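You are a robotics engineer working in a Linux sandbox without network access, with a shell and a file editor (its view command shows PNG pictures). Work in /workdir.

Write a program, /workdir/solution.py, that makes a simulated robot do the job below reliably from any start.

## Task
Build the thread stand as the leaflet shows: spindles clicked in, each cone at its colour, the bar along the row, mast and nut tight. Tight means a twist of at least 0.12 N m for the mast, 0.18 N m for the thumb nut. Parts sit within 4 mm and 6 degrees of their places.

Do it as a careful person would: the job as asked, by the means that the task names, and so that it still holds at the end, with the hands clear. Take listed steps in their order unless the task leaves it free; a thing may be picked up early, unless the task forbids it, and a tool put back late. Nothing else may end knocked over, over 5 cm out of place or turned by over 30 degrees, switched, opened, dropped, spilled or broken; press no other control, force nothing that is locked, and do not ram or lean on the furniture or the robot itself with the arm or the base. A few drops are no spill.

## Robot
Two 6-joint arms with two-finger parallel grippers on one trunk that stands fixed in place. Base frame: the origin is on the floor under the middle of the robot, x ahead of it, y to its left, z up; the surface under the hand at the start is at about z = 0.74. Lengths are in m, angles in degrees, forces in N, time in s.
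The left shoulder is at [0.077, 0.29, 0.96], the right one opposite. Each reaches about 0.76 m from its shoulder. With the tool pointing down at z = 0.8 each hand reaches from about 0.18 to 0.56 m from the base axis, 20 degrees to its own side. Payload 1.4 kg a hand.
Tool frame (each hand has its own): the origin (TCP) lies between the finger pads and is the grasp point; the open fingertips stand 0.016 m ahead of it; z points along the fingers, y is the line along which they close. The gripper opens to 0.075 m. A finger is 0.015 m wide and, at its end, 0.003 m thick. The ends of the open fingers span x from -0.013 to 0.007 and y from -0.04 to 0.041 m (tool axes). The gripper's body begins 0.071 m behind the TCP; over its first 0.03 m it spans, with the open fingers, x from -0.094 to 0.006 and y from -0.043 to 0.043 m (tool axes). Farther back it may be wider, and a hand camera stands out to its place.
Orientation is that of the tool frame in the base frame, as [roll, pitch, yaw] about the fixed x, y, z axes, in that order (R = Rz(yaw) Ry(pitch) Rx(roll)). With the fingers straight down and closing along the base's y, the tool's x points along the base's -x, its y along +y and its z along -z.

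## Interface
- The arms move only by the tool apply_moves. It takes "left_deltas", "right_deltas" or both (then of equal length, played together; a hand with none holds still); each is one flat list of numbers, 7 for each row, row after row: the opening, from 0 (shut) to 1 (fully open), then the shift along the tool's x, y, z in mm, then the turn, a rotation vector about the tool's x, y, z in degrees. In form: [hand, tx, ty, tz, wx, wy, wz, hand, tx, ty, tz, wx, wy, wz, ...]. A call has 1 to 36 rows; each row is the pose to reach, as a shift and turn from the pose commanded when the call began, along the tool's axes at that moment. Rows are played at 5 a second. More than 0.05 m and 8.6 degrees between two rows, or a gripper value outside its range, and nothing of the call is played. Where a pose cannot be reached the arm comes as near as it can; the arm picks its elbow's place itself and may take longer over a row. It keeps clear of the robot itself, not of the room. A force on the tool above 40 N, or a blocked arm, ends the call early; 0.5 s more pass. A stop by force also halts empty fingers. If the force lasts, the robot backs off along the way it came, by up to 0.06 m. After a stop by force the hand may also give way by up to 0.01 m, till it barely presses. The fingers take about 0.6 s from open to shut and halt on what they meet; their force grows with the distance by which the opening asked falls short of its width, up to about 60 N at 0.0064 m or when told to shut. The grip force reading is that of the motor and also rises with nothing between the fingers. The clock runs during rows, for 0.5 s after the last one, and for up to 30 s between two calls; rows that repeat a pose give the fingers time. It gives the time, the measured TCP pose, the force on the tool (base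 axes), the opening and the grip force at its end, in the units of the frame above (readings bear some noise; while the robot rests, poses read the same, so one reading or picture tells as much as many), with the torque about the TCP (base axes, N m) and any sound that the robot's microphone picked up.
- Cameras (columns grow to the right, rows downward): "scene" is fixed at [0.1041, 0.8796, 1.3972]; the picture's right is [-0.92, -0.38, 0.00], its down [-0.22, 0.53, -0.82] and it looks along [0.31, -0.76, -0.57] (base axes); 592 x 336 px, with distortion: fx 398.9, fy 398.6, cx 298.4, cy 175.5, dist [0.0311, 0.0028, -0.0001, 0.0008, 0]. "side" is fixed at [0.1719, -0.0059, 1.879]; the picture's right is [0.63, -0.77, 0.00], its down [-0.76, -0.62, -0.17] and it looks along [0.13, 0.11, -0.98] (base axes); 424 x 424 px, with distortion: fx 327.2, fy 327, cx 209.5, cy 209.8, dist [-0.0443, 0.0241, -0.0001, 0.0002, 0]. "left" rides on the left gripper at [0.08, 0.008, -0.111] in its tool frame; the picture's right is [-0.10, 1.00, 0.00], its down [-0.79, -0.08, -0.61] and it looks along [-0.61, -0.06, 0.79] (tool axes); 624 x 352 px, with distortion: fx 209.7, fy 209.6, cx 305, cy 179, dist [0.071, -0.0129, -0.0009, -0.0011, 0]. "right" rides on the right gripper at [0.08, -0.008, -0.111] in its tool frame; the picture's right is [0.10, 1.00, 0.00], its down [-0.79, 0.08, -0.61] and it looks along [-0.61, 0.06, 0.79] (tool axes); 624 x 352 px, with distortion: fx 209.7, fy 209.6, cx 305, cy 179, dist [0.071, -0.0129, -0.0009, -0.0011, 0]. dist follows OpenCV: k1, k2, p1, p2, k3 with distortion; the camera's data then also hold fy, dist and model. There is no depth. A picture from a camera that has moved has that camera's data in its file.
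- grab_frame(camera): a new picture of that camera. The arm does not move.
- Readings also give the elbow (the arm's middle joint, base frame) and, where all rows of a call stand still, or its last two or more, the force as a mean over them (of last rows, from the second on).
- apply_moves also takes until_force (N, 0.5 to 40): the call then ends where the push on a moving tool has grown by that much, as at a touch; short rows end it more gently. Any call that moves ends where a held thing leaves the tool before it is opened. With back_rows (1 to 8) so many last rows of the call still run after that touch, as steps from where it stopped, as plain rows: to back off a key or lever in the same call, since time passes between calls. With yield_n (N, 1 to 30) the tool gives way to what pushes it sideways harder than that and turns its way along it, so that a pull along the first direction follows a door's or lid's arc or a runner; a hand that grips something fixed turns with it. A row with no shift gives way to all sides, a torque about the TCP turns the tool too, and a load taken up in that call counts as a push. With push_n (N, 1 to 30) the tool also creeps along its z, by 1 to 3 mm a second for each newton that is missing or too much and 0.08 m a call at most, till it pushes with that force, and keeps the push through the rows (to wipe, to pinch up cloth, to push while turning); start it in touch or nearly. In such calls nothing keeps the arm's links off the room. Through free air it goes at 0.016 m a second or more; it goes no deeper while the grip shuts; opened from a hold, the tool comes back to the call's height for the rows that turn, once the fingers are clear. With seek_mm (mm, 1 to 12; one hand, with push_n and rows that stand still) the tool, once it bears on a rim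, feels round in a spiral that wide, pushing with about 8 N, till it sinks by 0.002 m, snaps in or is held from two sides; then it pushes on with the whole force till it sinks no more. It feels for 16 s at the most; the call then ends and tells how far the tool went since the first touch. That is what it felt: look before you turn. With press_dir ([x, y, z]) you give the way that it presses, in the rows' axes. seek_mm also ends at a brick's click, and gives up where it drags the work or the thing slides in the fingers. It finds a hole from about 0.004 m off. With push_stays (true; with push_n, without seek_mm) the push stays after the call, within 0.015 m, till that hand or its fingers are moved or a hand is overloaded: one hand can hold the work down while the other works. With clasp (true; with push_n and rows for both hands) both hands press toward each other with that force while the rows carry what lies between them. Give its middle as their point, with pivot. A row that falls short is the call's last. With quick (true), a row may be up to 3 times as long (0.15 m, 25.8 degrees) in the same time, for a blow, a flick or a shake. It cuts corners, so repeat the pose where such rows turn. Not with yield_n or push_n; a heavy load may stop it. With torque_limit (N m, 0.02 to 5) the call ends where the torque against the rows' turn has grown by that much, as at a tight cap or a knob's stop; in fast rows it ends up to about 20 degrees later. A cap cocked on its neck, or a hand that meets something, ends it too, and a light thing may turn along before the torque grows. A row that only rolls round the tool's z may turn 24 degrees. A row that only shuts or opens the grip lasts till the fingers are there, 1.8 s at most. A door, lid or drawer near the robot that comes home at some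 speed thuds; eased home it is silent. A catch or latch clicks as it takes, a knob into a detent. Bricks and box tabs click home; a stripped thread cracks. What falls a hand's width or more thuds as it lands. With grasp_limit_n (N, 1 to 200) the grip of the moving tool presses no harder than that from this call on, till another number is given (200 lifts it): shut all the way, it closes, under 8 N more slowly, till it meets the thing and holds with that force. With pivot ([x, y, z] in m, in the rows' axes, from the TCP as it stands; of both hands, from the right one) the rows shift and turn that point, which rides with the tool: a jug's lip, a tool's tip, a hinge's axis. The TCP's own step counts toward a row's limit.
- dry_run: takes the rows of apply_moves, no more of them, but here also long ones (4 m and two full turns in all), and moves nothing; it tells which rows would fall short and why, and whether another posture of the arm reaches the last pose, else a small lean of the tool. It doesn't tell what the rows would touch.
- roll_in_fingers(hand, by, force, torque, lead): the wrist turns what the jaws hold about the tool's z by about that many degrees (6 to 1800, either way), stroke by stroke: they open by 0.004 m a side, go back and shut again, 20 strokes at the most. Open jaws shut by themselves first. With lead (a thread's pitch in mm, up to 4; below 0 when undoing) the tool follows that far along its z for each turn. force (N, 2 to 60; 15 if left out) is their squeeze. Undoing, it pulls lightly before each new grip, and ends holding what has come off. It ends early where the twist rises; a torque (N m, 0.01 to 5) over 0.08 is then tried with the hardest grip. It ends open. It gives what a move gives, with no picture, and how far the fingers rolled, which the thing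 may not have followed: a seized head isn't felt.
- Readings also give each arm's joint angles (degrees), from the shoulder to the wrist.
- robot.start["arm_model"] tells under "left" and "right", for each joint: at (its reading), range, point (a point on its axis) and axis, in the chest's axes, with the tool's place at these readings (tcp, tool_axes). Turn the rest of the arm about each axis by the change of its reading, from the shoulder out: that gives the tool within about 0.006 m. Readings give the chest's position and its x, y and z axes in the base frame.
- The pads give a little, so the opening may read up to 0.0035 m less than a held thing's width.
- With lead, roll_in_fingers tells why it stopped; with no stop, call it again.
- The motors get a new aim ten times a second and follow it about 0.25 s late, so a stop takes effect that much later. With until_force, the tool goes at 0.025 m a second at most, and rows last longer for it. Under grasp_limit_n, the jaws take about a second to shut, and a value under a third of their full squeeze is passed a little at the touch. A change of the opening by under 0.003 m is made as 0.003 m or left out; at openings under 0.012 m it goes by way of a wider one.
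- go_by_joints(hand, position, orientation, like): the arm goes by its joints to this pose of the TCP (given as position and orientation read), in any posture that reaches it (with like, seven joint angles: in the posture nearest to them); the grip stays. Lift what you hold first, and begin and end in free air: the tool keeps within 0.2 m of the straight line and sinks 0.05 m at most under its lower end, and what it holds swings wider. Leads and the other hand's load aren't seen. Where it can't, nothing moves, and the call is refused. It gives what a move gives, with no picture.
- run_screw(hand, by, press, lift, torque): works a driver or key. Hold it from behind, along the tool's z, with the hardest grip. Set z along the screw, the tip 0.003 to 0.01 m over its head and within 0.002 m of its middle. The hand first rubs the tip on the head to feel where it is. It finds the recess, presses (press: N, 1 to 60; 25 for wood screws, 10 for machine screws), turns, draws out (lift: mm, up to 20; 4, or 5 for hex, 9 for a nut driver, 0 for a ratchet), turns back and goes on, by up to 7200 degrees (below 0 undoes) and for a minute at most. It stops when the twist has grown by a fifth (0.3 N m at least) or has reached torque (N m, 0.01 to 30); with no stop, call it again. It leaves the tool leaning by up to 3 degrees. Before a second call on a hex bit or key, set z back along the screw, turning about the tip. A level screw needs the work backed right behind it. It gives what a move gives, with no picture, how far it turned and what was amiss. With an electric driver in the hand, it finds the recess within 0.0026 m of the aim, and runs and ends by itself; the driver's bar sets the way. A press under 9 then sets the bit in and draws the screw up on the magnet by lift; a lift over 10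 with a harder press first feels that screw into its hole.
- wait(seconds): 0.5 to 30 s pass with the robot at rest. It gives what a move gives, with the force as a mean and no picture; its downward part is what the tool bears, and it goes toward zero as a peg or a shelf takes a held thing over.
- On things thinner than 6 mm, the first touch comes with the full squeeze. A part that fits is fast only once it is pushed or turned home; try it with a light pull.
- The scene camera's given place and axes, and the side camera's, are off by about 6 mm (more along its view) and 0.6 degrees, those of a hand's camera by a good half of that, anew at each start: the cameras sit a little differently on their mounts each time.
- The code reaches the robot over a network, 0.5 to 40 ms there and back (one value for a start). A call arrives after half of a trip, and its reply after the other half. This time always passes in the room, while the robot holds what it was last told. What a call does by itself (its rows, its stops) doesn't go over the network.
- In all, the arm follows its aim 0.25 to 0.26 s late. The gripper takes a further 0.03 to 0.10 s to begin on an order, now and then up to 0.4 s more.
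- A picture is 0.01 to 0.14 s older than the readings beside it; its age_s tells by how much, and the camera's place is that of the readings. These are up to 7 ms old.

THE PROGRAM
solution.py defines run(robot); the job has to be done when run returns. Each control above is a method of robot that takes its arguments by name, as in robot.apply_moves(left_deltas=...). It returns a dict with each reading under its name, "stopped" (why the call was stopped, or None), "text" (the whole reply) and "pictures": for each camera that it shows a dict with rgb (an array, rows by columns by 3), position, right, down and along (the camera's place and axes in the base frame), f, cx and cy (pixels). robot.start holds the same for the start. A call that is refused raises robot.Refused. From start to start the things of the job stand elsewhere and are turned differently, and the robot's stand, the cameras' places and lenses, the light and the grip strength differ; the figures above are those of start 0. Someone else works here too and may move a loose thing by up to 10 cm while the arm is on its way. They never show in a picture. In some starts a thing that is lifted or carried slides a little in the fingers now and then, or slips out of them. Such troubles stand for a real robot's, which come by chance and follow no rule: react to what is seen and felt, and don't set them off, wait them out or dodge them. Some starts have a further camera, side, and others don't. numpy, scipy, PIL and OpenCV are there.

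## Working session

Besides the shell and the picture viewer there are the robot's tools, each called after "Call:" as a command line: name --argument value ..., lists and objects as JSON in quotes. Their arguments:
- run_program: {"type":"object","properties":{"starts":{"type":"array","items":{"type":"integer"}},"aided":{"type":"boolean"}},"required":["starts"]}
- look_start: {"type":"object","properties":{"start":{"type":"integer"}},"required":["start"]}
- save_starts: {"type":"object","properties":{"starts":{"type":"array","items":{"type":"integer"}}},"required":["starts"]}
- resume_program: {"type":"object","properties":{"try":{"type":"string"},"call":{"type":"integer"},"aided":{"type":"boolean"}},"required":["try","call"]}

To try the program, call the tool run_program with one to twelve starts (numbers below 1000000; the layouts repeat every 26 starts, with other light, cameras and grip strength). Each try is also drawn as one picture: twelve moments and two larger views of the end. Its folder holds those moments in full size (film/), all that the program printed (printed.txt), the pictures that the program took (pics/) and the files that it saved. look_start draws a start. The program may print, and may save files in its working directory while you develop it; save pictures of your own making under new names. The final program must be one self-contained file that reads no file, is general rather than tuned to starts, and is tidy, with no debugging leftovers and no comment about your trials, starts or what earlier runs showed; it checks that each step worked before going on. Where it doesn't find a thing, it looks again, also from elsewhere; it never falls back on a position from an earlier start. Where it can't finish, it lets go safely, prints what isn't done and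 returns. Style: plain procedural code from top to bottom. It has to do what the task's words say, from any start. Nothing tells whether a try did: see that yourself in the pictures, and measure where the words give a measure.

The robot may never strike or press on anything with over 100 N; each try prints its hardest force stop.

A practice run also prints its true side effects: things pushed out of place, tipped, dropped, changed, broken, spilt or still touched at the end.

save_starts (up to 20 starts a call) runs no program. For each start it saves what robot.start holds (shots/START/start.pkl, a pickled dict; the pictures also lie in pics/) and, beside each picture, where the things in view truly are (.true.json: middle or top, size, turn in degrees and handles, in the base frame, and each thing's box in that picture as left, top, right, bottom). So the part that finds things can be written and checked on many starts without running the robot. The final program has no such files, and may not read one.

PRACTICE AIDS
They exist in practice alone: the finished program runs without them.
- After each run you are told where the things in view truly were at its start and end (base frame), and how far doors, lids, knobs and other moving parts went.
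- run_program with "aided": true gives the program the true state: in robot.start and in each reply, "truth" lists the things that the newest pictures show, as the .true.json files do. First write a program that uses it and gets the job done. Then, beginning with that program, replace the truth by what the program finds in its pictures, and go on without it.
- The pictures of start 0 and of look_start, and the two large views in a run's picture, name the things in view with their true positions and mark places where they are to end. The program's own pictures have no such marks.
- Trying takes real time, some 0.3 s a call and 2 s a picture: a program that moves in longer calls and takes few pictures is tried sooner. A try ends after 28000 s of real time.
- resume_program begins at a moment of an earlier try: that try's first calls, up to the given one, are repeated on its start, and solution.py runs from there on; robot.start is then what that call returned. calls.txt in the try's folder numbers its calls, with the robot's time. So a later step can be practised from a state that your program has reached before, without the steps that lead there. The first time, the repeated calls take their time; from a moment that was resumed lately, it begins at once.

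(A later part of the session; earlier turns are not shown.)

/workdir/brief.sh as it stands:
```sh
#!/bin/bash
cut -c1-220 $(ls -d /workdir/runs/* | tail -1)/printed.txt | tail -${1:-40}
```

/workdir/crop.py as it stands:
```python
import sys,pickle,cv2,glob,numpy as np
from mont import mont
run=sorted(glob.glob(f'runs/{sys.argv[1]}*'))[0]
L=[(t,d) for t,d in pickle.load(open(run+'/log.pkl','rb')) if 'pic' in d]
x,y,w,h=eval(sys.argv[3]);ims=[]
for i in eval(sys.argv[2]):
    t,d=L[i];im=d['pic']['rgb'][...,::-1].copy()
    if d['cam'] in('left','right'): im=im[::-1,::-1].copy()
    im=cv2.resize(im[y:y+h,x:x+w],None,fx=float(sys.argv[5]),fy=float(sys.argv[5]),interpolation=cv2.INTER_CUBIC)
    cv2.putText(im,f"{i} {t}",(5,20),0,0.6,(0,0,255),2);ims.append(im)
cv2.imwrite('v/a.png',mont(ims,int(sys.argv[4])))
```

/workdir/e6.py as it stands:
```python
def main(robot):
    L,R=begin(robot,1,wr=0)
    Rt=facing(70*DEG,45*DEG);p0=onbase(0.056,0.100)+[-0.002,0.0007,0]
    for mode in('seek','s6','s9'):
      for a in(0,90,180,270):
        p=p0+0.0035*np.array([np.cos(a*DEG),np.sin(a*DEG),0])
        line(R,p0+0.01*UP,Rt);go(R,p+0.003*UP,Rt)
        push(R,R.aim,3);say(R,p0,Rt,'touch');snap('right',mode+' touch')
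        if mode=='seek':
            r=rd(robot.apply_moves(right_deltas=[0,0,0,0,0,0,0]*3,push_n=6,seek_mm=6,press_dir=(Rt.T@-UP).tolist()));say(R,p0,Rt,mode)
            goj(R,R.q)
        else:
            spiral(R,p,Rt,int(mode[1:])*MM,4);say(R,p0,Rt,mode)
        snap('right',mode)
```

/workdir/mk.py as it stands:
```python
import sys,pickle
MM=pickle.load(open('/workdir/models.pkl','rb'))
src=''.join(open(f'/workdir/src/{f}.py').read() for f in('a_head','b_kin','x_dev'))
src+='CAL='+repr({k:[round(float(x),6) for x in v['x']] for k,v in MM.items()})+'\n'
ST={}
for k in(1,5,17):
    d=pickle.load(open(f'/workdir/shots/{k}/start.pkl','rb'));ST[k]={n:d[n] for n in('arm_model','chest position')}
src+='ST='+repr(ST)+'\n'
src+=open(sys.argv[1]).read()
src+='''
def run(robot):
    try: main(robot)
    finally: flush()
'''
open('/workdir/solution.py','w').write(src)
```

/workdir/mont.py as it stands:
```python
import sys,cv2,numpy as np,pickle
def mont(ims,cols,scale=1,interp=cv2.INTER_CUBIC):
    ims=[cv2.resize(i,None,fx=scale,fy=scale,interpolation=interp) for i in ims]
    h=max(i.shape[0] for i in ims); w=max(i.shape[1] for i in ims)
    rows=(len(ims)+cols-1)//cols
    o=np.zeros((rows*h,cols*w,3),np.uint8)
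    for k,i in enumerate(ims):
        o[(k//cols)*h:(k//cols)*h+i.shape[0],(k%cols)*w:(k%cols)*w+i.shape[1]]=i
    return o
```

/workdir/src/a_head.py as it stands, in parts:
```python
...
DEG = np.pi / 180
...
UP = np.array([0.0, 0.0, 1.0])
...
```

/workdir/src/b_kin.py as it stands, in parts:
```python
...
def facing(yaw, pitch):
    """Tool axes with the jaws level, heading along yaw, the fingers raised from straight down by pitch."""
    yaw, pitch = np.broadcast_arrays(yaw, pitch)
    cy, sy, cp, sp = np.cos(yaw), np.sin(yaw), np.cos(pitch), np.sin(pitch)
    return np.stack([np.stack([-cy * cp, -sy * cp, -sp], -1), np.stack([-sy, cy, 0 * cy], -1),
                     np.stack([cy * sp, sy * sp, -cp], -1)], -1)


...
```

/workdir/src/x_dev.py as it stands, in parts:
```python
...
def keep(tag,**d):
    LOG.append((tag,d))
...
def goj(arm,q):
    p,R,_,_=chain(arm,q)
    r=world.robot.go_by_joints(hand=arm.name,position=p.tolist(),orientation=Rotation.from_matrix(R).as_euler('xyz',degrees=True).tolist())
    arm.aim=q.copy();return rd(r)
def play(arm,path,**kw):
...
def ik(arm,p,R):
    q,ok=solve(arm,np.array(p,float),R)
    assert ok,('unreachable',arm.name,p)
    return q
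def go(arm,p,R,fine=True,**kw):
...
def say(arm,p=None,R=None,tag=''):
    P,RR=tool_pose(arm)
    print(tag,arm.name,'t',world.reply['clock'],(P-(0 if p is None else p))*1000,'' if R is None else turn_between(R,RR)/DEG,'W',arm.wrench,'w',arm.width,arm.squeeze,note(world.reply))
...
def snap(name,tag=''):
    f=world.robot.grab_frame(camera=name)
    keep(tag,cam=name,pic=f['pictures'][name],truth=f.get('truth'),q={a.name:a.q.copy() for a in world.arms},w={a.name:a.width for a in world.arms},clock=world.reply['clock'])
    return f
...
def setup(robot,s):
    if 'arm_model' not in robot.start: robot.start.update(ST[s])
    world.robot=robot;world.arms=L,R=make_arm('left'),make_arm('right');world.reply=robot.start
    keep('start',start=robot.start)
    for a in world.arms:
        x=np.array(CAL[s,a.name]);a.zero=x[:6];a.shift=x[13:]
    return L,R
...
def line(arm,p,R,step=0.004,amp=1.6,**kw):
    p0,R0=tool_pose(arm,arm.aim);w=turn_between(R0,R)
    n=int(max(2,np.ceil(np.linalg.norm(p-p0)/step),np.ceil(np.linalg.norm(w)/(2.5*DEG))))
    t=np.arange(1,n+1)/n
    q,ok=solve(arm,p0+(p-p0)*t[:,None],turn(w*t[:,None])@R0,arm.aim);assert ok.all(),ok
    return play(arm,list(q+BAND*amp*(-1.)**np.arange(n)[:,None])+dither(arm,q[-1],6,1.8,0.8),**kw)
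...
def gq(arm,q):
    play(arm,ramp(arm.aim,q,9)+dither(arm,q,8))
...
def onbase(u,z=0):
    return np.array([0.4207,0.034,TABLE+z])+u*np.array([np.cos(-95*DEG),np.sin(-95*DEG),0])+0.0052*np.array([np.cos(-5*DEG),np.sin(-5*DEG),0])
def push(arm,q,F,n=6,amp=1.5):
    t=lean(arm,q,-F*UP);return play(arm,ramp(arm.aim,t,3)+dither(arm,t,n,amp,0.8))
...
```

```bash
cd /workdir; ./brief.sh 60 | grep -v "^ right" | head -14; python crop.py 020 "range(24)" "(292,238,44,62)" 12 3.4
```

```text
touch right t 756.7 [ 0.72 -1.14 -1.4 ] [-0.42  0.84  0.  ] W [-0.3   0.5   0.5  -0.03  0.02 -0.01] w 0.007 58.8 
seek right t 774.5 [ 4.32  0.03 -3.15] [0.98 1.2  0.23] W [-5.5  -4.2   6.9  -0.14  0.16  0.  ] w 0.007 58.8 the right tool went since the first touch: [0.0018, 0.0029, -0.0003]
touch right t 792.4 [0.45 2.81 1.15] [-0.15 -0.13 -0.11] W [ 2.1   1.1   0.6   0.06 -0.06 -0.01] w 0.007 58.9 
seek right t 810.4 [-6.44  3.24 -2.5 ] [ 1.31 -4.52 -3.83] W [ 4.9  -4.2   7.8   0.1   0.51  0.15] w 0.0068 58.9 the right tool went since the first touch: [-0.0038, -0.0023, -0.0002]
touch right t 828.5 [-1.38  0.75 -0.  ] [-0.01 -0.51  0.2 ] W [ 2.3   0.2   0.5   0.04 -0.15  0.04] w 0.007 59.4 
seek right t 846.5 [-4.8   4.21 -3.02] [ 0.07 -2.13 -1.64] W [-0.1  -4.3   5.2   0.    0.    0.07] w 0.007 59.2 the right tool went since the first touch: [-0.0017, 0.0008, -0.0001]
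touch right t 864.4 [-0.08 -3.32 -1.55] [-0.19  0.    0.2 ] W [ 2.1   2.3   0.4   0.09 -0.06  0.01] w 0.007 57.9 
seek right t 882.2 [-5.09  1.57 -3.54] [ 1.56 -3.51 -0.86] W [-0.6  -3.7   7.8  -0.07  0.13  0.04] w 0.0068 59.4 the right tool went since the first touch: [-0.0022, 0.0019, -0.0003]
touch right t 900.3 [ 1.95  0.04 -0.42] [-0.1   0.5   0.03] W [ 0.4   1.3  -0.3   0.06 -0.01 -0.01] w 0.007 59.1 
s6 right t 908.1 [ 1.22  0.45 -2.44] [0.25 0.57 0.37] W [0.1  0.   2.4  0.04 0.   0.03] w 0.007 58.8 
touch right t 926.0 [-0.12  2.33  0.63] [-0.43  0.11 -0.31] W [ 0.2   1.    0.3   0.01 -0.08  0.02] w 0.007 59.3 
s6 right t 933.8 [ 0.01  2.23 -2.53] [-0.36  0.29 -0.06] W [ 0.   -0.3   3.   -0.03  0.01  0.03] w 0.007 59.2 
touch right t 951.7 [-1.39 -0.13  3.8 ] [ 0.18 -0.69 -0.05] W [ 2.7   1.2   0.1   0.11 -0.12  0.02] w 0.007 59.5 
s6 right t 959.5 [-1.84  0.37 -2.3 ] [ 0.04 -0.52  0.11] W [ 0.4  -1.9   1.9   0.04 -0.06  0.03] w 0.007 59.2 
```

View /workdir/v/a.png

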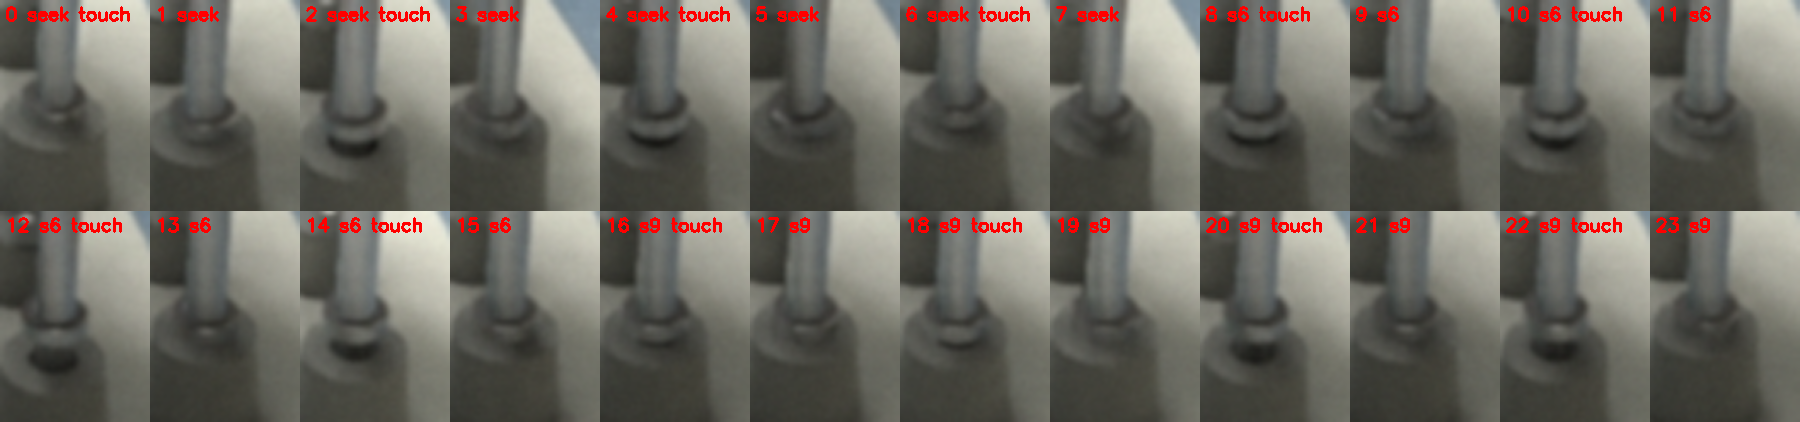

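```bash
cd /workdir; cat > e7.py <<'E'
def main(robot):
    snapr=lambda t:(keep(t,cam='right',pic=robot.grab_frame(camera='right')['pictures']['right']))
    snapr('0')
    robot.start=dict(robot.wait(seconds=0.5));snapr('wait')
    L,R=setup(robot,1);R.opening=0
    goj(R,R.q);snapr('gojR');say(R)
    goj(L,L.q);snapr('gojL')
    Rt=facing(70*DEG,45*DEG);p0=onbase(0.056,0.100)+[-0.002,0.0007,0]
    line(R,p0+0.01*UP,Rt);snapr('line');say(R)
    go(R,p0+[0.0035,0,0.003],Rt);snapr('go')
    push(R,R.aim,3);snapr('push');say(R)
E
python mk.py e7.py
```

```text
(no output)
```

Call:
resume_program --try "019_start1" --call 263

```text
start 1: the program ran to its end; ended at 758 s after 16 calls; force stops 0; side effects: ts spindle2 is still touched; picture: runs/021_start1/film.png
truly, at the start (base frame, m): thread stand base middle [0.42, 0.034, 0.755], turned -95.0 degrees; cone dish middle [0.612, -0.39, 0.747], turned -3.0 degrees; cone adapter middle [0.49, 0.332, 0.761], turned 42.0 degrees; yellow thread cone middle [0.413, 0.294, 0.796], turned -100.0 degrees; cone dish middle [0.452, -0.289, 0.747], turned 85.0 degrees; cone adapter middle [0.559, 0.234, 0.761], turned 79.0 degrees; orange thread cone middle [0.3, 0.273, 0.796], turned -170.0 degrees; cone dish middle [0.292, -0.207, 0.747], turned -73.0 degrees; cone adapter middle [0.571, 0.159, 0.761], turned -15.0 degrees; teal thread cone middle [0.453, 0.437, 0.796], turned -162.0 degrees; cone dish middle [0.296, -0.322, 0.747], turned -163.0 degrees; cone adapter middle [0.537, -0.014, 0.761], turned -90.0 degrees; purple thread cone middle [0.317, 0.444, 0.796], turned -152.0 degrees; thread guide bar middle [0.294, 0.025, 0.758], turned -78.0 degrees; spindle middle [0.545, -0.088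, 0.799], turned -88.0 degrees; spindle middle [0.547, -0.133, 0.799], turned -88.0 degrees
truly, at the end (base frame, m): thread stand base middle [0.421, 0.034, 0.755], turned -95.0 degrees; cone dish middle [0.612, -0.39, 0.747], turned -3.0 degrees; cone adapter middle [0.49, 0.332, 0.761], turned 42.0 degrees; yellow thread cone middle [0.413, 0.294, 0.796], turned -100.0 degrees; cone dish middle [0.452, -0.289, 0.747], turned 85.0 degrees; cone adapter middle [0.559, 0.234, 0.761], turned 79.0 degrees; orange thread cone middle [0.3, 0.273, 0.796], turned -170.0 degrees; cone dish middle [0.292, -0.207, 0.747], turned -73.0 degrees; cone adapter middle [0.571, 0.159, 0.761], turned -15.0 degrees; teal thread cone middle [0.453, 0.437, 0.796], turned -162.0 degrees; cone dish middle [0.296, -0.322, 0.747], turned -163.0 degrees; cone adapter middle [0.537, -0.014, 0.761], turned -90.0 degrees; purple thread cone middle [0.317, 0.444, 0.796], turned -152.0 degrees; thread guide bar middle [0.294, 0.025, 0.758], turned -78.0 degrees; spindle middle [0.544, -0.088, 0.799], turned -89.0 degrees; spindle middle [0.545, -0.133, 0.799], turned -89.0 degrees
 right t 740.0 [419.27 -23.13 844.27]  W [-0.1   0.2   0.6  -0.01  0.01  0.  ] w 0.007 59.0 
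 right t 743.2 [418.77 -22.8  844.6 ]  W [ 1.    0.3  -0.2   0.01 -0.01 -0.02] w 0.007 59.8 
 right t 755.0 [-1.51 -1.66 -2.08] [-0.3   0.57 -0.13] W [-0.8  -0.5   0.2  -0.01  0.03  0.  ] w 0.007 59.0 
 right t 757.6 [420.3  -23.47 838.5 ]  W [-0.7  -0.4   0.5  -0.02  0.02  0.02] w 0.007 58.8
```

```bash
cd /workdir; python crop.py 021 "range(7)" "(270,110,76,200)" 7 2.6
```

```text
(no output)
```

View /workdir/v/a.png

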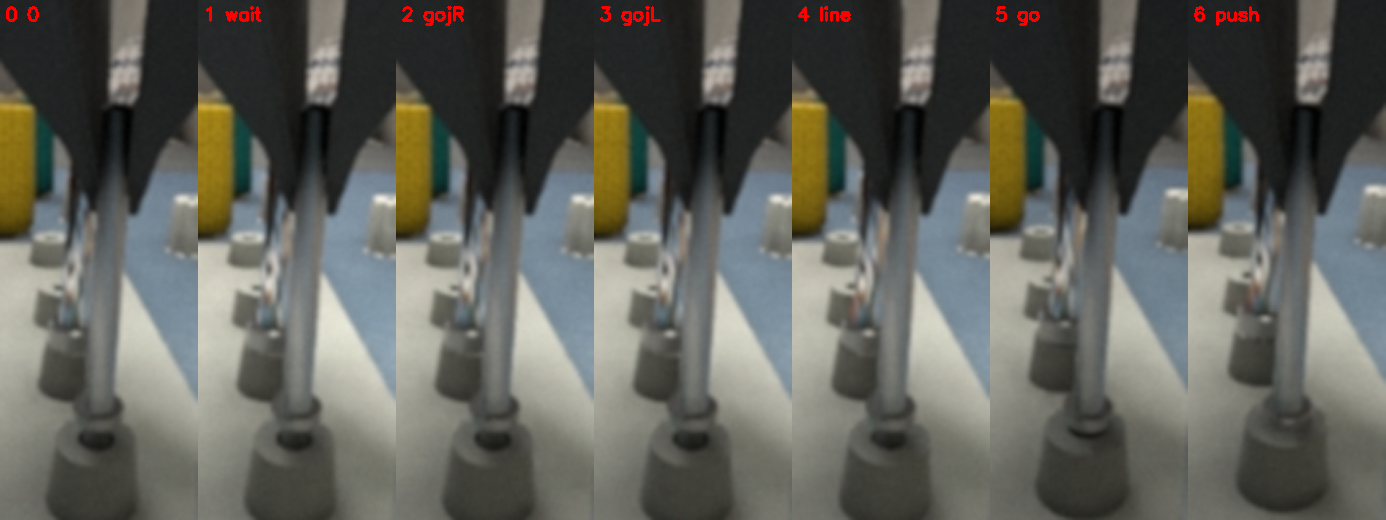

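```bash
cd /workdir; sed -i 's/onbase(0.056,0.100)+\[-0.002,0.0007,0\]/onbase(0.056,0.110)+[-0.0005,0.0007,0]/; s/line(R,p0+0.01\*UP,Rt);go/line(R,p0+0.012*UP,Rt);go/' e6.py; python mk.py e6.py; cat e6.py
```

```text
def main(robot):
    L,R=begin(robot,1,wr=0)
    Rt=facing(70*DEG,45*DEG);p0=onbase(0.056,0.110)+[-0.0005,0.0007,0]
    for mode in('seek','s6','s9'):
      for a in(0,90,180,270):
        p=p0+0.0035*np.array([np.cos(a*DEG),np.sin(a*DEG),0])
        line(R,p0+0.012*UP,Rt);go(R,p+0.003*UP,Rt)
        push(R,R.aim,3);say(R,p0,Rt,'touch');snap('right',mode+' touch')
        if mode=='seek':
            r=rd(robot.apply_moves(right_deltas=[0,0,0,0,0,0,0]*3,push_n=6,seek_mm=6,press_dir=(Rt.T@-UP).tolist()));say(R,p0,Rt,mode)
            goj(R,R.q)
        else:
            spiral(R,p,Rt,int(mode[1:])*MM,4);say(R,p0,Rt,mode)
        snap('right',mode)
```

Call:
resume_program --try "019_start1" --call 263

```text
start 1: the program ran to its end; ended at 1057 s after 107 calls; force stops 0; side effects: ts spindle2 is still touched; picture: runs/022_start1/film.png
truly, at the start (base frame, m): thread stand base middle [0.42, 0.034, 0.755], turned -95.0 degrees; cone dish middle [0.612, -0.39, 0.747], turned -3.0 degrees; cone adapter middle [0.49, 0.332, 0.761], turned 42.0 degrees; yellow thread cone middle [0.413, 0.294, 0.796], turned -100.0 degrees; cone dish middle [0.452, -0.289, 0.747], turned 85.0 degrees; cone adapter middle [0.559, 0.234, 0.761], turned 79.0 degrees; orange thread cone middle [0.3, 0.273, 0.796], turned -170.0 degrees; cone dish middle [0.292, -0.207, 0.747], turned -73.0 degrees; cone adapter middle [0.571, 0.159, 0.761], turned -15.0 degrees; teal thread cone middle [0.453, 0.437, 0.796], turned -162.0 degrees; cone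 dish middle [0.296, -0.322, 0.747], turned -163.0 degrees; cone adapter middle [0.537, -0.014, 0.761], turned -90.0 degrees; purple thread cone middle [0.317, 0.444, 0.796], turned -152.0 degrees; thread guide bar middle [0.294, 0.025, 0.758], turned -78.0 degrees; spindle middle [0.545, -0.088, 0.799], turned -88.0 degrees; spindle middle [0.547, -0.133, 0.799], turned -88.0 degrees
truly, at the end (base frame, m): thread stand base middle [0.421, 0.034, 0.755], turned -95.0 degrees; cone dish middle [0.612, -0.39, 0.747], turned -3.0 degrees; cone adapter middle [0.49, 0.332, 0.761], turned 42.0 degrees; yellow thread cone middle [0.413, 0.294, 0.796], turned -100.0 degrees; cone dish middle [0.452, -0.289, 0.747], turned 85.0 degrees; cone adapter middle [0.559, 0.234, 0.761], turned 79.0 degrees; orange thread cone middle [0.3, 0.273, 0.796], turned -170.0 degrees; cone dish middle [0.292, -0.207, 0.747], turned -73.0 degrees; cone adapter middle [0.571, 0.159, 0.761], turned -15.0 degrees; teal thread cone middle [0.453, 0.437, 0.796], turned -162.0 degrees; cone dish middle [0.296, -0.322, 0.747], turned -163.0 degrees; cone adapter middle [0.537, -0.014, 0.761], turned -90.0 degrees; purple thread cone middle [0.317, 0.444, 0.796], turned -152.0 degrees; thread guide bar middle [0.294, 0.025, 0.758], turned -78.0 degrees; spindle middle [0.544, -0.088, 0.799], turned -89.0 degrees; spindle middle [0.545, -0.133, 0.799], turned -89.0 degrees
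-0.1 ] W [ 0.2   0.4   1.4  -0.01  0.02 -0.03] w 0.007 59.1 
s6 right t 889.3 [2.82 0.08 0.15] [0.04 0.49 0.13] W [ 0.9   0.1   3.7  -0.04  0.08 -0.03] w 0.007 58.9 
 right t 901.9 [-0.21 -0.25 -0.67] [-0.06  0.05 -0.12] W [-0.2   0.1   0.1  -0.01  0.01  0.01] w 0.007 58.6 
touch right t 904.5 [-0.88  2.48 -1.08] [-0.31  0.31 -0.18] W [ 0.3   0.2   0.3  -0.01  0.01  0.02] w 0.007 58.3 
s6 right t 912.3 [-0.76  2.13 -9.55] [-0.36  0.18  0.24] W [ 1.1   1.4  -1.2   0.07 -0.1   0.04] w 0.007 59.0 
 right t 927.9 [-1.06 -0.97 -1.22] [-0.21  0.36 -0.18] W [ 0.3  -0.5  -0.3   0.03 -0.09  0.  ] w 0.007 59.4 
touch right t 930.4 [-4.81 -1.74  1.13] [-0.28  0.57 -0.28] W [ 0.    0.    0.7   0.02 -0.08  0.03] w 0.007 58.6 
s6 right t 938.2 [-4.78 -1.31  0.23] [0.   0.5  0.03] W [-0.3  -0.9   6.   -0.1   0.12 -0.01] w 0.007 59.3 
 right t 948.5 [-0.36 -0.21 -0.33] [-0.17  0.07 -0.02] W [ 0.1  -0.3   0.6  -0.03  0.02 -0.08] w 0.007 58.8 
touch right t 951.1 [-1.28 -4.28  0.75] [-0.21  0.42  0.02] W [-0.2   1.2   2.7  -0.06  0.   -0.04] w 0.007 59.0 
s6 right t 958.9 [-1.37 -3.69  0.1 ] [0.04 0.57 0.11] W [-1.1  -0.2   4.   -0.04  0.05 -0.03] w 0.007 58.6 
 right t 974.4 [ 0.44 -0.02 -0.93] [ 0.1  -0.02  0.07] W [ 0.3  -0.7  -0.4  -0.04  0.01 -0.01] w 0.007 59.6 
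touch right t 977.0 [ 3.31 -0.42  0.6 ] [-0.01  0.2   0.05] W [ 0.1  -0.6   2.8  -0.01  0.03 -0.03] w 0.007 58.7 
s9 right t 984.8 [6.5  0.49 0.19] [0.33 0.2  0.05] W [ 0.9   0.    5.5  -0.13  0.05 -0.01] w 0.007 59.1 
 right t 994.7 [ 0.09 -0.36 -0.26] [-0.19  0.07 -0.18] W [ 0.5   0.6   0.1   0.02  0.03 -0.02] w 0.007 58.9 
touch right t 997.2 [-0.88  2.87 -1.06] [-0.45  0.38 -0.16] W [ 1.9   1.9   0.6  -0.01  0.02 -0.01] w 0.007 59.3 
s9 right t 1005.0 [-0.39  2.56 -9.79] [-0.47  0.87  0.45] W [ 2.5   2.1  -0.1   0.1  -0.03  0.02] w 0.0068 59.6 
 right t 1020.6 [-0.6  -0.46 -1.37] [ 0.02  0.   -0.11] W [ 0.1   0.8  -1.2   0.03 -0.03  0.  ] w 0.0068 58.8 
touch right t 1023.2 [-4.88 -0.47  0.87] [-0.07  0.14 -0.08] W [ 0.3  -1.1   0.5   0.04 -0.02  0.03] w 0.0068 58.6 
s9 right t 1031.0 [-1.78  0.98 -7.91] [0.05 0.22 0.69] W [ 2.7   2.2   0.    0.13 -0.05  0.04] w 0.0068 59.0 
 right t 1046.8 [-0.27 -0.62 -1.19] [-0.13  0.07  0.11] W [ 1.1   0.3  -0.5   0.02  0.02  0.01] w 0.0068 59.2 
touch right t 1049.3 [-0.66 -4.31  0.83] [-0.17  0.18  0.06] W [ 1.2   0.8   3.5  -0.01  0.04 -0.01] w 0.0068 59.4 
s9 right t 1057.1 [ 3.11 -3.18  0.23] [0.12 0.29 0.09] W [ 1.7  -0.2   4.9  -0.06  0.07 -0.01] w 0.0068 59.0
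```

```bash
cd /workdir; ./brief.sh 60 | grep -v "^ right" | cut -c1-62,115-; python crop.py 022 "range(24)" "(292,238,44,72)" 12 3.4
```

```text
touch right t 754.1 [3.25 0.04 0.9 ] [0.09 0.18 0.01] W [ 0.6 
seek right t 771.9 [ 4.53  4.   -0.3 ] [ 2.16 -1.26  0.2 ] W [e right tool went since the first touch: [0.0003, 0.0047, -0.0001]
touch right t 790.0 [-0.31  2.85  0.8 ] [-0.13  0.19 -0.05] W 
seek right t 807.8 [ 2.79  7.31 -0.44] [ 1.96 -2.52 -0.27] W [e right tool went since the first touch: [0.0031, 0.0055, 0.0]
touch right t 826.1 [-4.26 -0.75  1.13] [-0.18  0.03  0.08] W 
seek right t 838.5 [ -0.47   0.58 -11.86] [ 1.18 -0.71  0.3 ]  the right tool went since the first touch: [0.0035, 0.0008, -0.0129] | stopped in row 3 (right hand): it 
touch right t 856.9 [-0.95 -4.23  0.93] [-0.15  0.13  0.06] W 
seek right t 866.0 [ -0.17   2.84 -11.6 ] [-0.06  0.11  0.21]  the right tool went since the first touch: [0.0015, 0.0054, -0.0128] | stopped in row 3 (right hand): it 
touch right t 881.5 [ 3.43 -0.08  0.61] [-0.1   0.22 -0.1 ] W 
s6 right t 889.3 [2.82 0.08 0.15] [0.04 0.49 0.13] W [ 0.9   0
touch right t 904.5 [-0.88  2.48 -1.08] [-0.31  0.31 -0.18] W 
s6 right t 912.3 [-0.76  2.13 -9.55] [-0.36  0.18  0.24] W [ 1
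touch right t 930.4 [-4.81 -1.74  1.13] [-0.28  0.57 -0.28] W 
s6 right t 938.2 [-4.78 -1.31  0.23] [0.   0.5  0.03] W [-0.3 
touch right t 951.1 [-1.28 -4.28  0.75] [-0.21  0.42  0.02] W 
s6 right t 958.9 [-1.37 -3.69  0.1 ] [0.04 0.57 0.11] W [-1.1 
touch right t 977.0 [ 3.31 -0.42  0.6 ] [-0.01  0.2   0.05] W 
s9 right t 984.8 [6.5  0.49 0.19] [0.33 0.2  0.05] W [ 0.9   0
touch right t 997.2 [-0.88  2.87 -1.06] [-0.45  0.38 -0.16] W 
s9 right t 1005.0 [-0.39  2.56 -9.79] [-0.47  0.87  0.45] W [ 
touch right t 1023.2 [-4.88 -0.47  0.87] [-0.07  0.14 -0.08] W 
s9 right t 1031.0 [-1.78  0.98 -7.91] [0.05 0.22 0.69] W [ 2.7
touch right t 1049.3 [-0.66 -4.31  0.83] [-0.17  0.18  0.06] W 
s9 right t 1057.1 [ 3.11 -3.18  0.23] [0.12 0.29 0.09] W [ 1.7
```

View /workdir/v/a.png

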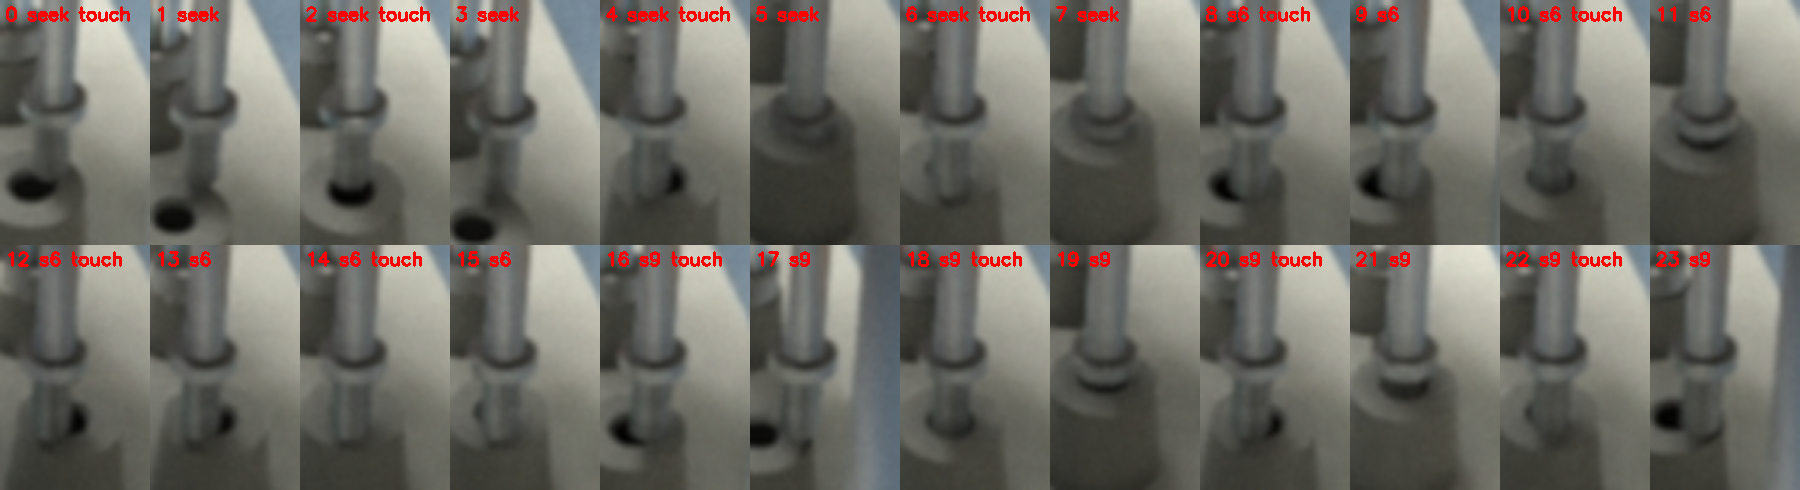

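```bash
cd /workdir; cat > e8.py <<'E'
def main(robot):
    s=[k for k in ST if ST[k]['arm_model']==robot.start['arm_model']][0]
    L,R=setup(robot,s)
    goj(R,R.q);goj(L,L.q)
    b=np.array([t for t in robot.start['truth'] if 'base' in t['name']][0]['centre'])
    gq(L,ik(L,[0.25,0.5,1.0],facing(40*DEG,20*DEG)))
    p=b+[-0.03,-0.1,0.16];go(R,p,facing(60*DEG,20*DEG))
    D=[]
    for j in(3,4,1,0,5,2):
        for n in((1,4) if j in(1,3,4) else (4,)):
            for d in(0.6,0.9,1.2,1.5,1.9,2.4,3.2):
                for sg in(1,1,-1,-1) if n==4 else (1,-1):
                    q0=R.q.copy();t=q0.copy();t[j]+=sg*d*DEG*(1.5 if n==1 else 1)*(0.5 if j==0 else 1)
                    play(R,[t]*n+[q0]);D.append((j,n,(t-q0)[j]/DEG,(R.q-q0)/DEG))
                    if j in(0,4,5) and n==4 and d>1.8: snap('right',str(j))
    keep('D',D=D)
E
python mk.py e8.py
```

```text
(no output)
```

Call:
run_program --starts '[1,5,17]' --aided true

```text
start 1: the program ran to its end; ended at 326 s after 254 calls; force stops 0; side effects: none; picture: runs/023_start1/film.png
truly, at the start (base frame, m): thread stand base middle [0.42, 0.034, 0.755], turned -95.0 degrees; cone dish middle [0.612, -0.39, 0.747], turned -3.0 degrees; cone adapter middle [0.49, 0.332, 0.761], turned 42.0 degrees; yellow thread cone middle [0.413, 0.294, 0.796], turned -100.0 degrees; cone dish middle [0.452, -0.289, 0.747], turned 85.0 degrees; cone adapter middle [0.559, 0.234, 0.761], turned 79.0 degrees; orange thread cone middle [0.3, 0.273, 0.796], turned -170.0 degrees; cone dish middle [0.292, -0.207, 0.747], turned -73.0 degrees; cone adapter middle [0.571, 0.159, 0.761], turned -15.0 degrees; teal thread cone middle [0.453, 0.437, 0.796], turned -162.0 degrees; cone dish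 middle [0.296, -0.322, 0.747], turned -163.0 degrees; cone adapter middle [0.537, -0.014, 0.761], turned -90.0 degrees; purple thread cone middle [0.317, 0.444, 0.796], turned -152.0 degrees; thread guide bar middle [0.294, 0.025, 0.758], turned -78.0 degrees; spindle middle [0.545, -0.088, 0.799], turned -88.0 degrees; spindle middle [0.547, -0.133, 0.799], turned -88.0 degrees
truly, at the end (base frame, m): thread stand base middle [0.42, 0.034, 0.755], turned -95.0 degrees; cone dish middle [0.612, -0.39, 0.747], turned -3.0 degrees; cone adapter middle [0.49, 0.332, 0.761], turned 42.0 degrees; yellow thread cone middle [0.413, 0.294, 0.796], turned -100.0 degrees; cone dish middle [0.452, -0.289, 0.747], turned 85.0 degrees; cone adapter middle [0.559, 0.234, 0.761], turned 79.0 degrees; orange thread cone middle [0.3, 0.273, 0.796], turned -170.0 degrees; cone dish middle [0.292, -0.207, 0.747], turned -73.0 degrees; cone adapter middle [0.571, 0.159, 0.761], turned -15.0 degrees; teal thread cone middle [0.453, 0.437, 0.796], turned -162.0 degrees; cone dish middle [0.296, -0.322, 0.747], turned -163.0 degrees; cone adapter middle [0.537, -0.014, 0.761], turned -90.0 degrees; purple thread cone middle [0.317, 0.444, 0.796], turned -152.0 degrees; thread guide bar middle [0.294, 0.025, 0.758], turned -78.0 degrees; spindle middle [0.545, -0.088, 0.799], turned -88.0 degrees; spindle middle [0.547, -0.133, 0.799], turned -88.0 degrees
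 right t 24.6 [-1.29 -0.56 -0.62] [-0.24  0.28 -0.21] W [-0.2   0.6   0.4  -0.01  0.03 -0.04] w 0.075 0.0

start 5: the program ran to its end; ended at 322 s after 254 calls; force stops 0; side effects: none; picture: runs/023_start5/film.png
truly, at the start (base frame, m): thread stand base middle [0.413, 0.025, 0.755], turned -90.0 degrees; cone dish middle [0.343, -0.268, 0.747], turned -109.0 degrees; cone adapter middle [0.611, 0.17, 0.761], turned -145.0 degrees; yellow thread cone middle [0.514, 0.263, 0.796], turned -43.0 degrees; cone dish middle [0.441, -0.216, 0.747], turned -175.0 degrees; cone adapter middle [0.316, 0.485, 0.761], turned 89.0 degrees; orange thread cone middle [0.304, 0.244, 0.796], turned -133.0 degrees; cone dish middle [0.48, -0.459, 0.747], turned -80.0 degrees; cone adapter middle [0.594, 0.057, 0.761], turned -130.0 degrees; teal thread cone middle [0.523, 0.412, 0.796], turned -3.0 degrees; cone dish middle [0.273, -0.413, 0.747], turned 61.0 degrees; cone adapter middle [0.548, 0.176, 0.761], turned -176.0 degrees; purple thread cone middle [0.314, 0.355, 0.796], turned 109.0 degrees; thread guide bar middle [0.277, 0.024, 0.758], turned -103.0 degrees; spindle middle [0.538, -0.102, 0.799], turned -79.0 degrees; spindle middle [0.546, -0.146, 0.799], turned -79.0 degrees
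truly, at the end (base frame, m): thread stand base middle [0.413, 0.025, 0.755], turned -90.0 degrees; cone dish middle [0.343, -0.268, 0.747], turned -109.0 degrees; cone adapter middle [0.611, 0.17, 0.761], turned -145.0 degrees; yellow thread cone middle [0.514, 0.263, 0.796], turned -43.0 degrees; cone dish middle [0.441, -0.216, 0.747], turned -175.0 degrees; cone adapter middle [0.316, 0.485, 0.761], turned 89.0 degrees; orange thread cone middle [0.304, 0.244, 0.796], turned -133.0 degrees; cone dish middle [0.48, -0.459, 0.747], turned -80.0 degrees; cone adapter middle [0.594, 0.057, 0.761], turned -130.0 degrees; teal thread cone middle [0.523, 0.412, 0.796], turned -3.0 degrees; cone dish middle [0.273, -0.413, 0.747], turned 61.0 degrees; cone adapter middle [0.548, 0.176, 0.761], turned -176.0 degrees; purple thread cone middle [0.314, 0.355, 0.796], turned 109.0 degrees; thread guide bar middle [0.277, 0.024, 0.758], turned -103.0 degrees; spindle middle [0.538, -0.102, 0.799], turned -79.0 degrees; spindle middle [0.546, -0.146, 0.799], turned -79.0 degrees
 right t 25.7 [ 1.97  0.99 -0.9 ] [ 0.13 -0.16  0.05] W [-1.1  -0.3  -0.5  -0.02 -0.02 -0.01] w 0.0749 0.0

start 17: the program ran to its end; ended at 325 s after 254 calls; force stops 0; side effects: none; picture: runs/023_start17/film.png
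truly, at the start (base frame, m): thread stand base middle [0.434, 0.022, 0.755], turned -86.0 degrees; cone dish middle [0.315, -0.271, 0.747], turned 116.0 degrees; cone adapter middle [0.603, 0.09, 0.761], turned 36.0 degrees; yellow thread cone middle [0.526, 0.287, 0.796], turned -15.0 degrees; cone dish middle [0.306, -0.436, 0.747], turned -79.0 degrees; cone adapter middle [0.545, 0.183, 0.761], turned 108.0 degrees; orange thread cone middle [0.339, 0.275, 0.796], turned 122.0 degrees; cone dish middle [0.424, -0.284, 0.747], turned 169.0 degrees; cone adapter middle [0.625, 0.272, 0.761], turned -158.0 degrees; teal thread cone middle [0.495, 0.417, 0.796], turned -128.0 degrees; cone dish middle [0.424, -0.431, 0.747], turned -172.0 degrees; cone adapter middle [0.624, 0.009, 0.761], turned -79.0 degrees; purple thread cone middle [0.405, 0.39, 0.796], turned 90.0 degrees; thread guide bar middle [0.318, 0.059, 0.758], turned -100.0 degrees; spindle middle [0.544, -0.111, 0.799], turned -86.0 degrees; spindle middle [0.547, -0.156, 0.799], turned -86.0 degrees
truly, at the end (base frame, m): thread stand base middle [0.434, 0.022, 0.755], turned -86.0 degrees; cone dish middle [0.315, -0.271, 0.747], turned 116.0 degrees; cone adapter middle [0.603, 0.09, 0.761], turned 36.0 degrees; yellow thread cone middle [0.526, 0.287, 0.796], turned -15.0 degrees; cone dish middle [0.306, -0.436, 0.747], turned -79.0 degrees; cone adapter middle [0.545, 0.183, 0.761], turned 108.0 degrees; orange thread cone middle [0.339, 0.275, 0.796], turned 122.0 degrees; cone dish middle [0.424, -0.284, 0.747], turned 169.0 degrees; cone adapter middle [0.625, 0.272, 0.761], turned -158.0 degrees; teal thread cone middle [0.495, 0.417, 0.796], turned -128.0 degrees; cone dish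 middle [0.424, -0.431, 0.747], turned -172.0 degrees; cone adapter middle [0.624, 0.009, 0.761], turned -79.0 degrees; purple thread cone middle [0.405, 0.39, 0.796], turned 90.0 degrees; thread guide bar middle [0.318, 0.059, 0.758], turned -100.0 degrees; spindle middle [0.544, -0.111, 0.799], turned -86.0 degrees; spindle middle [0.547, -0.156, 0.799], turned -86.0 degrees
 right t 24.8 [0.9  0.24 0.99] [ 0.1  -0.07 -0.22] W [ 0.   -2.   -1.1  -0.04  0.05 -0.05] w 0.075 0.1
```

```bash
cd /workdir; python - <<'E'
import pickle,numpy as np
np.set_printoptions(precision=2,suppress=True,linewidth=200)
DD={s:[d for t,d in pickle.load(open(f'runs/023_start{s}/log.pkl','rb')) if t=='D'][0]['D'] for s in(1,5,17)}
for j,n in[(3,1),(3,4),(4,1),(4,4),(1,1),(1,4),(0,4),(5,4),(2,4)]:
    print('joint',j+1,'rows',n, 'others max',max(np.abs(np.delete(x[3],j)).max() for s in DD for x in DD[s] if x[:2]==(j,n)).round(2))
    ds=sorted({round(abs(x[2]),2) for x in DD[1] if x[:2]==(j,n)})
    for d in ds:
        print('  ',d,*[np.array([x[3][j] for x in DD[s] if x[:2]==(j,n) and round(abs(x[2]),2)==d]) for s in DD])
E
```

```text
joint 4 rows 1 others max 0.18
   0.9 [-0.02 -0.  ] [0. 0.] [0.03 0.  ]
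   1.35 [ 0.01 -0.01] [0.01 0.  ] [ 0.1 -0. ]
   1.8 [ 0.06 -0.  ] [ 0.11 -0.15] [ 0.29 -0.17]
   2.25 [ 0.11 -0.01] [ 0.21 -0.48] [ 0.25 -0.  ]
   2.85 [ 0.39 -0.48] [ 0.94 -0.31] [ 0.84 -0.57]
   3.6 [ 0.8  -0.85] [ 1.   -1.38] [ 1.1  -1.14]
   4.8 [ 1.63 -1.17] [ 1.44 -1.24] [ 1.42 -0.98]
joint 4 rows 4 others max 0.2
   0.6 [ 0.14  0.01 -0.    0.  ] [ 0.39  0.01  0.   -0.01] [-0.01 -0.    0.01 -0.01]
   0.9 [ 0.    0.    0.   -0.04] [-0.01  0.05 -0.   -0.  ] [ 0.01 -0.   -0.29 -0.1 ]
   1.2 [ 0.01  0.   -0.   -0.01] [ 0.01  0.27 -0.18 -0.01] [-0.    0.28  0.01 -0.01]
   1.5 [ 0.29  0.31 -0.14 -0.22] [ 0.2   0.06 -0.22 -0.16] [ 0.78  0.94 -0.29 -0.38]
   1.9 [ 0.38  0.29 -0.11 -0.01] [ 0.65  0.91 -0.94 -0.66] [ 0.79  0.79 -0.72 -0.86]
   2.4 [ 1.01  0.89 -0.84 -0.67] [ 1.25  1.31 -1.01 -1.4 ] [ 1.06  1.16 -0.76 -1.33]
   3.2 [ 1.71  1.49 -1.39 -1.61] [ 1.08  1.25 -1.32 -1.3 ] [ 1.3   1.5  -1.   -1.19]
joint 5 rows 1 others max 0.24
   0.9 [ 0.01 -0.05] [ 0.02 -0.06] [-0.01 -0.01]
   1.35 [ 0.1  -0.05] [ 0.01 -0.04] [ 0.06 -0.05]
   1.8 [ 0.18 -0.19] [ 0.12 -0.15] [ 0.08 -0.1 ]
   2.25 [ 0.33 -0.42] [ 0.27 -0.44] [ 0.3 -0.3]
   2.85 [ 0.67 -0.66] [ 0.38 -0.58] [ 0.57 -0.69]
   3.6 [ 0.97 -0.87] [ 0.84 -0.93] [ 0.9 -0.9]
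   4.8 [ 1.14 -1.3 ] [ 1.21 -1.22] [ 1.21 -1.37]
joint 5 rows 4 others max 0.16
   0.6 [ 0.03  0.   -0.02  0.  ] [ 0.05 -0.   -0.01  0.02] [-0.04  0.01 -0.    0.  ]
   0.9 [ 0.11  0.2   0.   -0.32] [ 0.    0.   -0.02  0.  ] [ 0.04 -0.01 -0.09 -0.  ]
   1.2 [ 0.22  0.22 -0.33 -0.25] [ 0.06 -0.   -0.06 -0.09] [ 0.05  0.06 -0.33 -0.21]
   1.5 [ 0.37  0.3  -0.22 -0.41] [ 0.26  0.21 -0.33 -0.35] [ 0.11  0.47 -0.6  -0.47]
   1.9 [ 0.73  0.68 -0.57 -0.72] [ 0.69  0.52 -0.62 -0.6 ] [ 0.49  0.69 -0.48 -0.53]
   2.4 [ 0.96  1.05 -1.08 -1.02] [ 1.02  1.13 -0.95 -1.14] [ 1.16  1.06 -1.06 -1.11]
   3.2 [ 1.19  1.11 -1.03 -1.1 ] [ 1.42  1.31 -1.44 -1.37] [ 1.47  1.44 -1.05 -1.22]
joint 2 rows 1 others max 0.17
   0.9 [0.01 0.02] [0.   0.01] [ 0.   -0.01]
   1.35 [ 0.01 -0.  ] [-0.03 -0.  ] [0.01 0.01]
   1.8 [ 0.01 -0.02] [ 0.04 -0.04] [ 0.01 -0.  ]
   2.25 [ 0.06 -0.05] [ 0.06 -0.02] [ 0.15 -0.  ]
   2.85 [ 0.47 -0.18] [ 0.46 -0.28] [0.56 0.  ]
   3.6 [ 0.71 -0.89] [ 1.21 -0.6 ] [ 0.68 -0.42]
   4.8 [ 1.85 -1.27] [ 2.11 -1.66] [ 1.58 -1.34]
joint 2 rows 4 others max 0.13
   0.6 [ 0.12  0.   -0.04  0.01] [ 0.54  0.07 -0.03  0.  ] [-0.05  0.04 -0.02 -0.01]
   0.9 [ 0.01  0.07 -0.04 -0.01] [-0.    0.01  0.03 -0.  ] [ 0.01 -0.   -0.02  0.  ]
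   1.2 [ 0.04  0.01 -0.01 -0.01] [-0.01  0.01  0.   -0.01] [ 0.01 -0.   -0.02  0.03]
   1.5 [ 0.07  0.07 -0.03 -0.02] [-0.    0.15 -0.05  0.  ] [ 0.23  0.3   0.01 -0.02]
   1.9 [ 0.63  0.25 -0.02 -0.01] [ 0.58  0.66  0.   -0.06] [ 0.35  0.57 -0.01 -0.04]
   2.4 [ 0.8   0.9  -0.29 -0.43] [ 0.86  1.21 -0.11 -0.33] [ 0.47  0.75 -0.07 -0.24]
   3.2 [ 1.89  1.66 -1.74 -1.58] [ 2.06  1.92 -1.4  -1.24] [ 1.71  1.72 -1.13 -1.62]
joint 1 rows 4 others max 0.09
   0.3 [ 0.01  0.   -0.07 -0.06] [ 0.01 -0.05 -0.11 -0.01] [-0.04  0.03 -0.1  -0.05]
   0.45 [ 0.03  0.01 -0.04 -0.03] [ 0.18  0.01 -0.05 -0.04] [-0.03  0.03  0.03  0.02]
   0.6 [ 0.03  0.01 -0.05 -0.08] [-0.01  0.16 -0.05  0.03] [ 0.08  0.01 -0.04 -0.09]
   0.75 [ 0.1   0.12 -0.14 -0.02] [0.14 0.29 0.1  0.  ] [ 0.04  0.03 -0.11 -0.12]
   0.95 [ 0.3   0.41 -0.13 -0.19] [ 0.63  0.32 -0.25 -0.26] [ 0.14  0.07 -0.19 -0.13]
   1.2 [ 0.45  0.51 -0.38 -0.42] [ 0.58  0.5  -0.24 -0.43] [ 0.51  0.39 -0.29 -0.22]
   1.6 [ 0.36  0.43 -0.39 -0.32] [ 0.24  0.34 -0.22 -0.38] [ 0.54  0.72 -0.28 -0.23]
joint 6 rows 4 others max 0.15
   0.6 [ 0.02 -0.   -0.02 -0.01] [-0.01  0.03 -0.01 -0.03] [-0.02  0.01  0.03 -0.02]
   0.9 [ 0.19  0.15 -0.04 -0.08] [ 0.    0.   -0.01  0.03] [ 0.13  0.19 -0.01 -0.1 ]
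   1.2 [ 0.18  0.19 -0.1  -0.08] [ 0.09  0.01 -0.11 -0.03] [ 0.13  0.19 -0.06 -0.  ]
   1.5 [ 0.56  0.64 -0.53 -0.58] [ 0.6   0.52 -0.49 -0.51] [ 0.53  0.5  -0.43 -0.45]
   1.9 [ 0.94  1.11 -0.7  -0.76] [ 0.7   0.99 -0.72 -0.59] [ 0.65  1.03 -0.82 -0.76]
   2.4 [ 1.21  1.19 -1.08 -0.82] [ 1.17  1.2  -1.13 -1.  ] [ 1.06  1.14 -0.97 -1.03]
   3.2 [ 1.23  1.24 -1.15 -0.97] [ 1.4   1.2  -1.3  -1.11] [ 1.22  1.29 -1.28 -1.26]
joint 3 rows 4 others max 0.33
   0.6 [ 0.01  0.06 -0.06 -0.  ] [ 0.01  0.06 -0.01  0.  ] [ 0.    0.01 -0.03  0.  ]
   0.9 [ 0.06  0.    0.   -0.06] [-0.02  0.33  0.01  0.  ] [ 0.92  0.83  0.02 -0.06]
   1.2 [ 0.25  0.23 -0.01 -0.05] [ 0.7   0.6  -0.    0.03] [ 0.05  0.   -0.77 -0.28]
   1.5 [ 0.27  0.41 -0.35 -0.18] [ 1.29  1.1  -0.51 -0.85] [ 0.68  0.98 -0.16 -0.22]
   1.9 [ 1.03  0.97 -0.9  -0.78] [ 0.97  0.76 -0.84 -1.14] [ 1.12  1.38 -1.19 -0.97]
   2.4 [ 1.17  0.95 -0.84 -1.11] [ 1.58  1.54 -0.8  -0.8 ] [ 0.62  0.24 -0.95 -0.91]
   3.2 [ 1.72  1.09 -0.89 -0.93] [ 1.12  1.98 -0.72 -0.59] [ 1.55  1.52 -0.88 -0.53]
```

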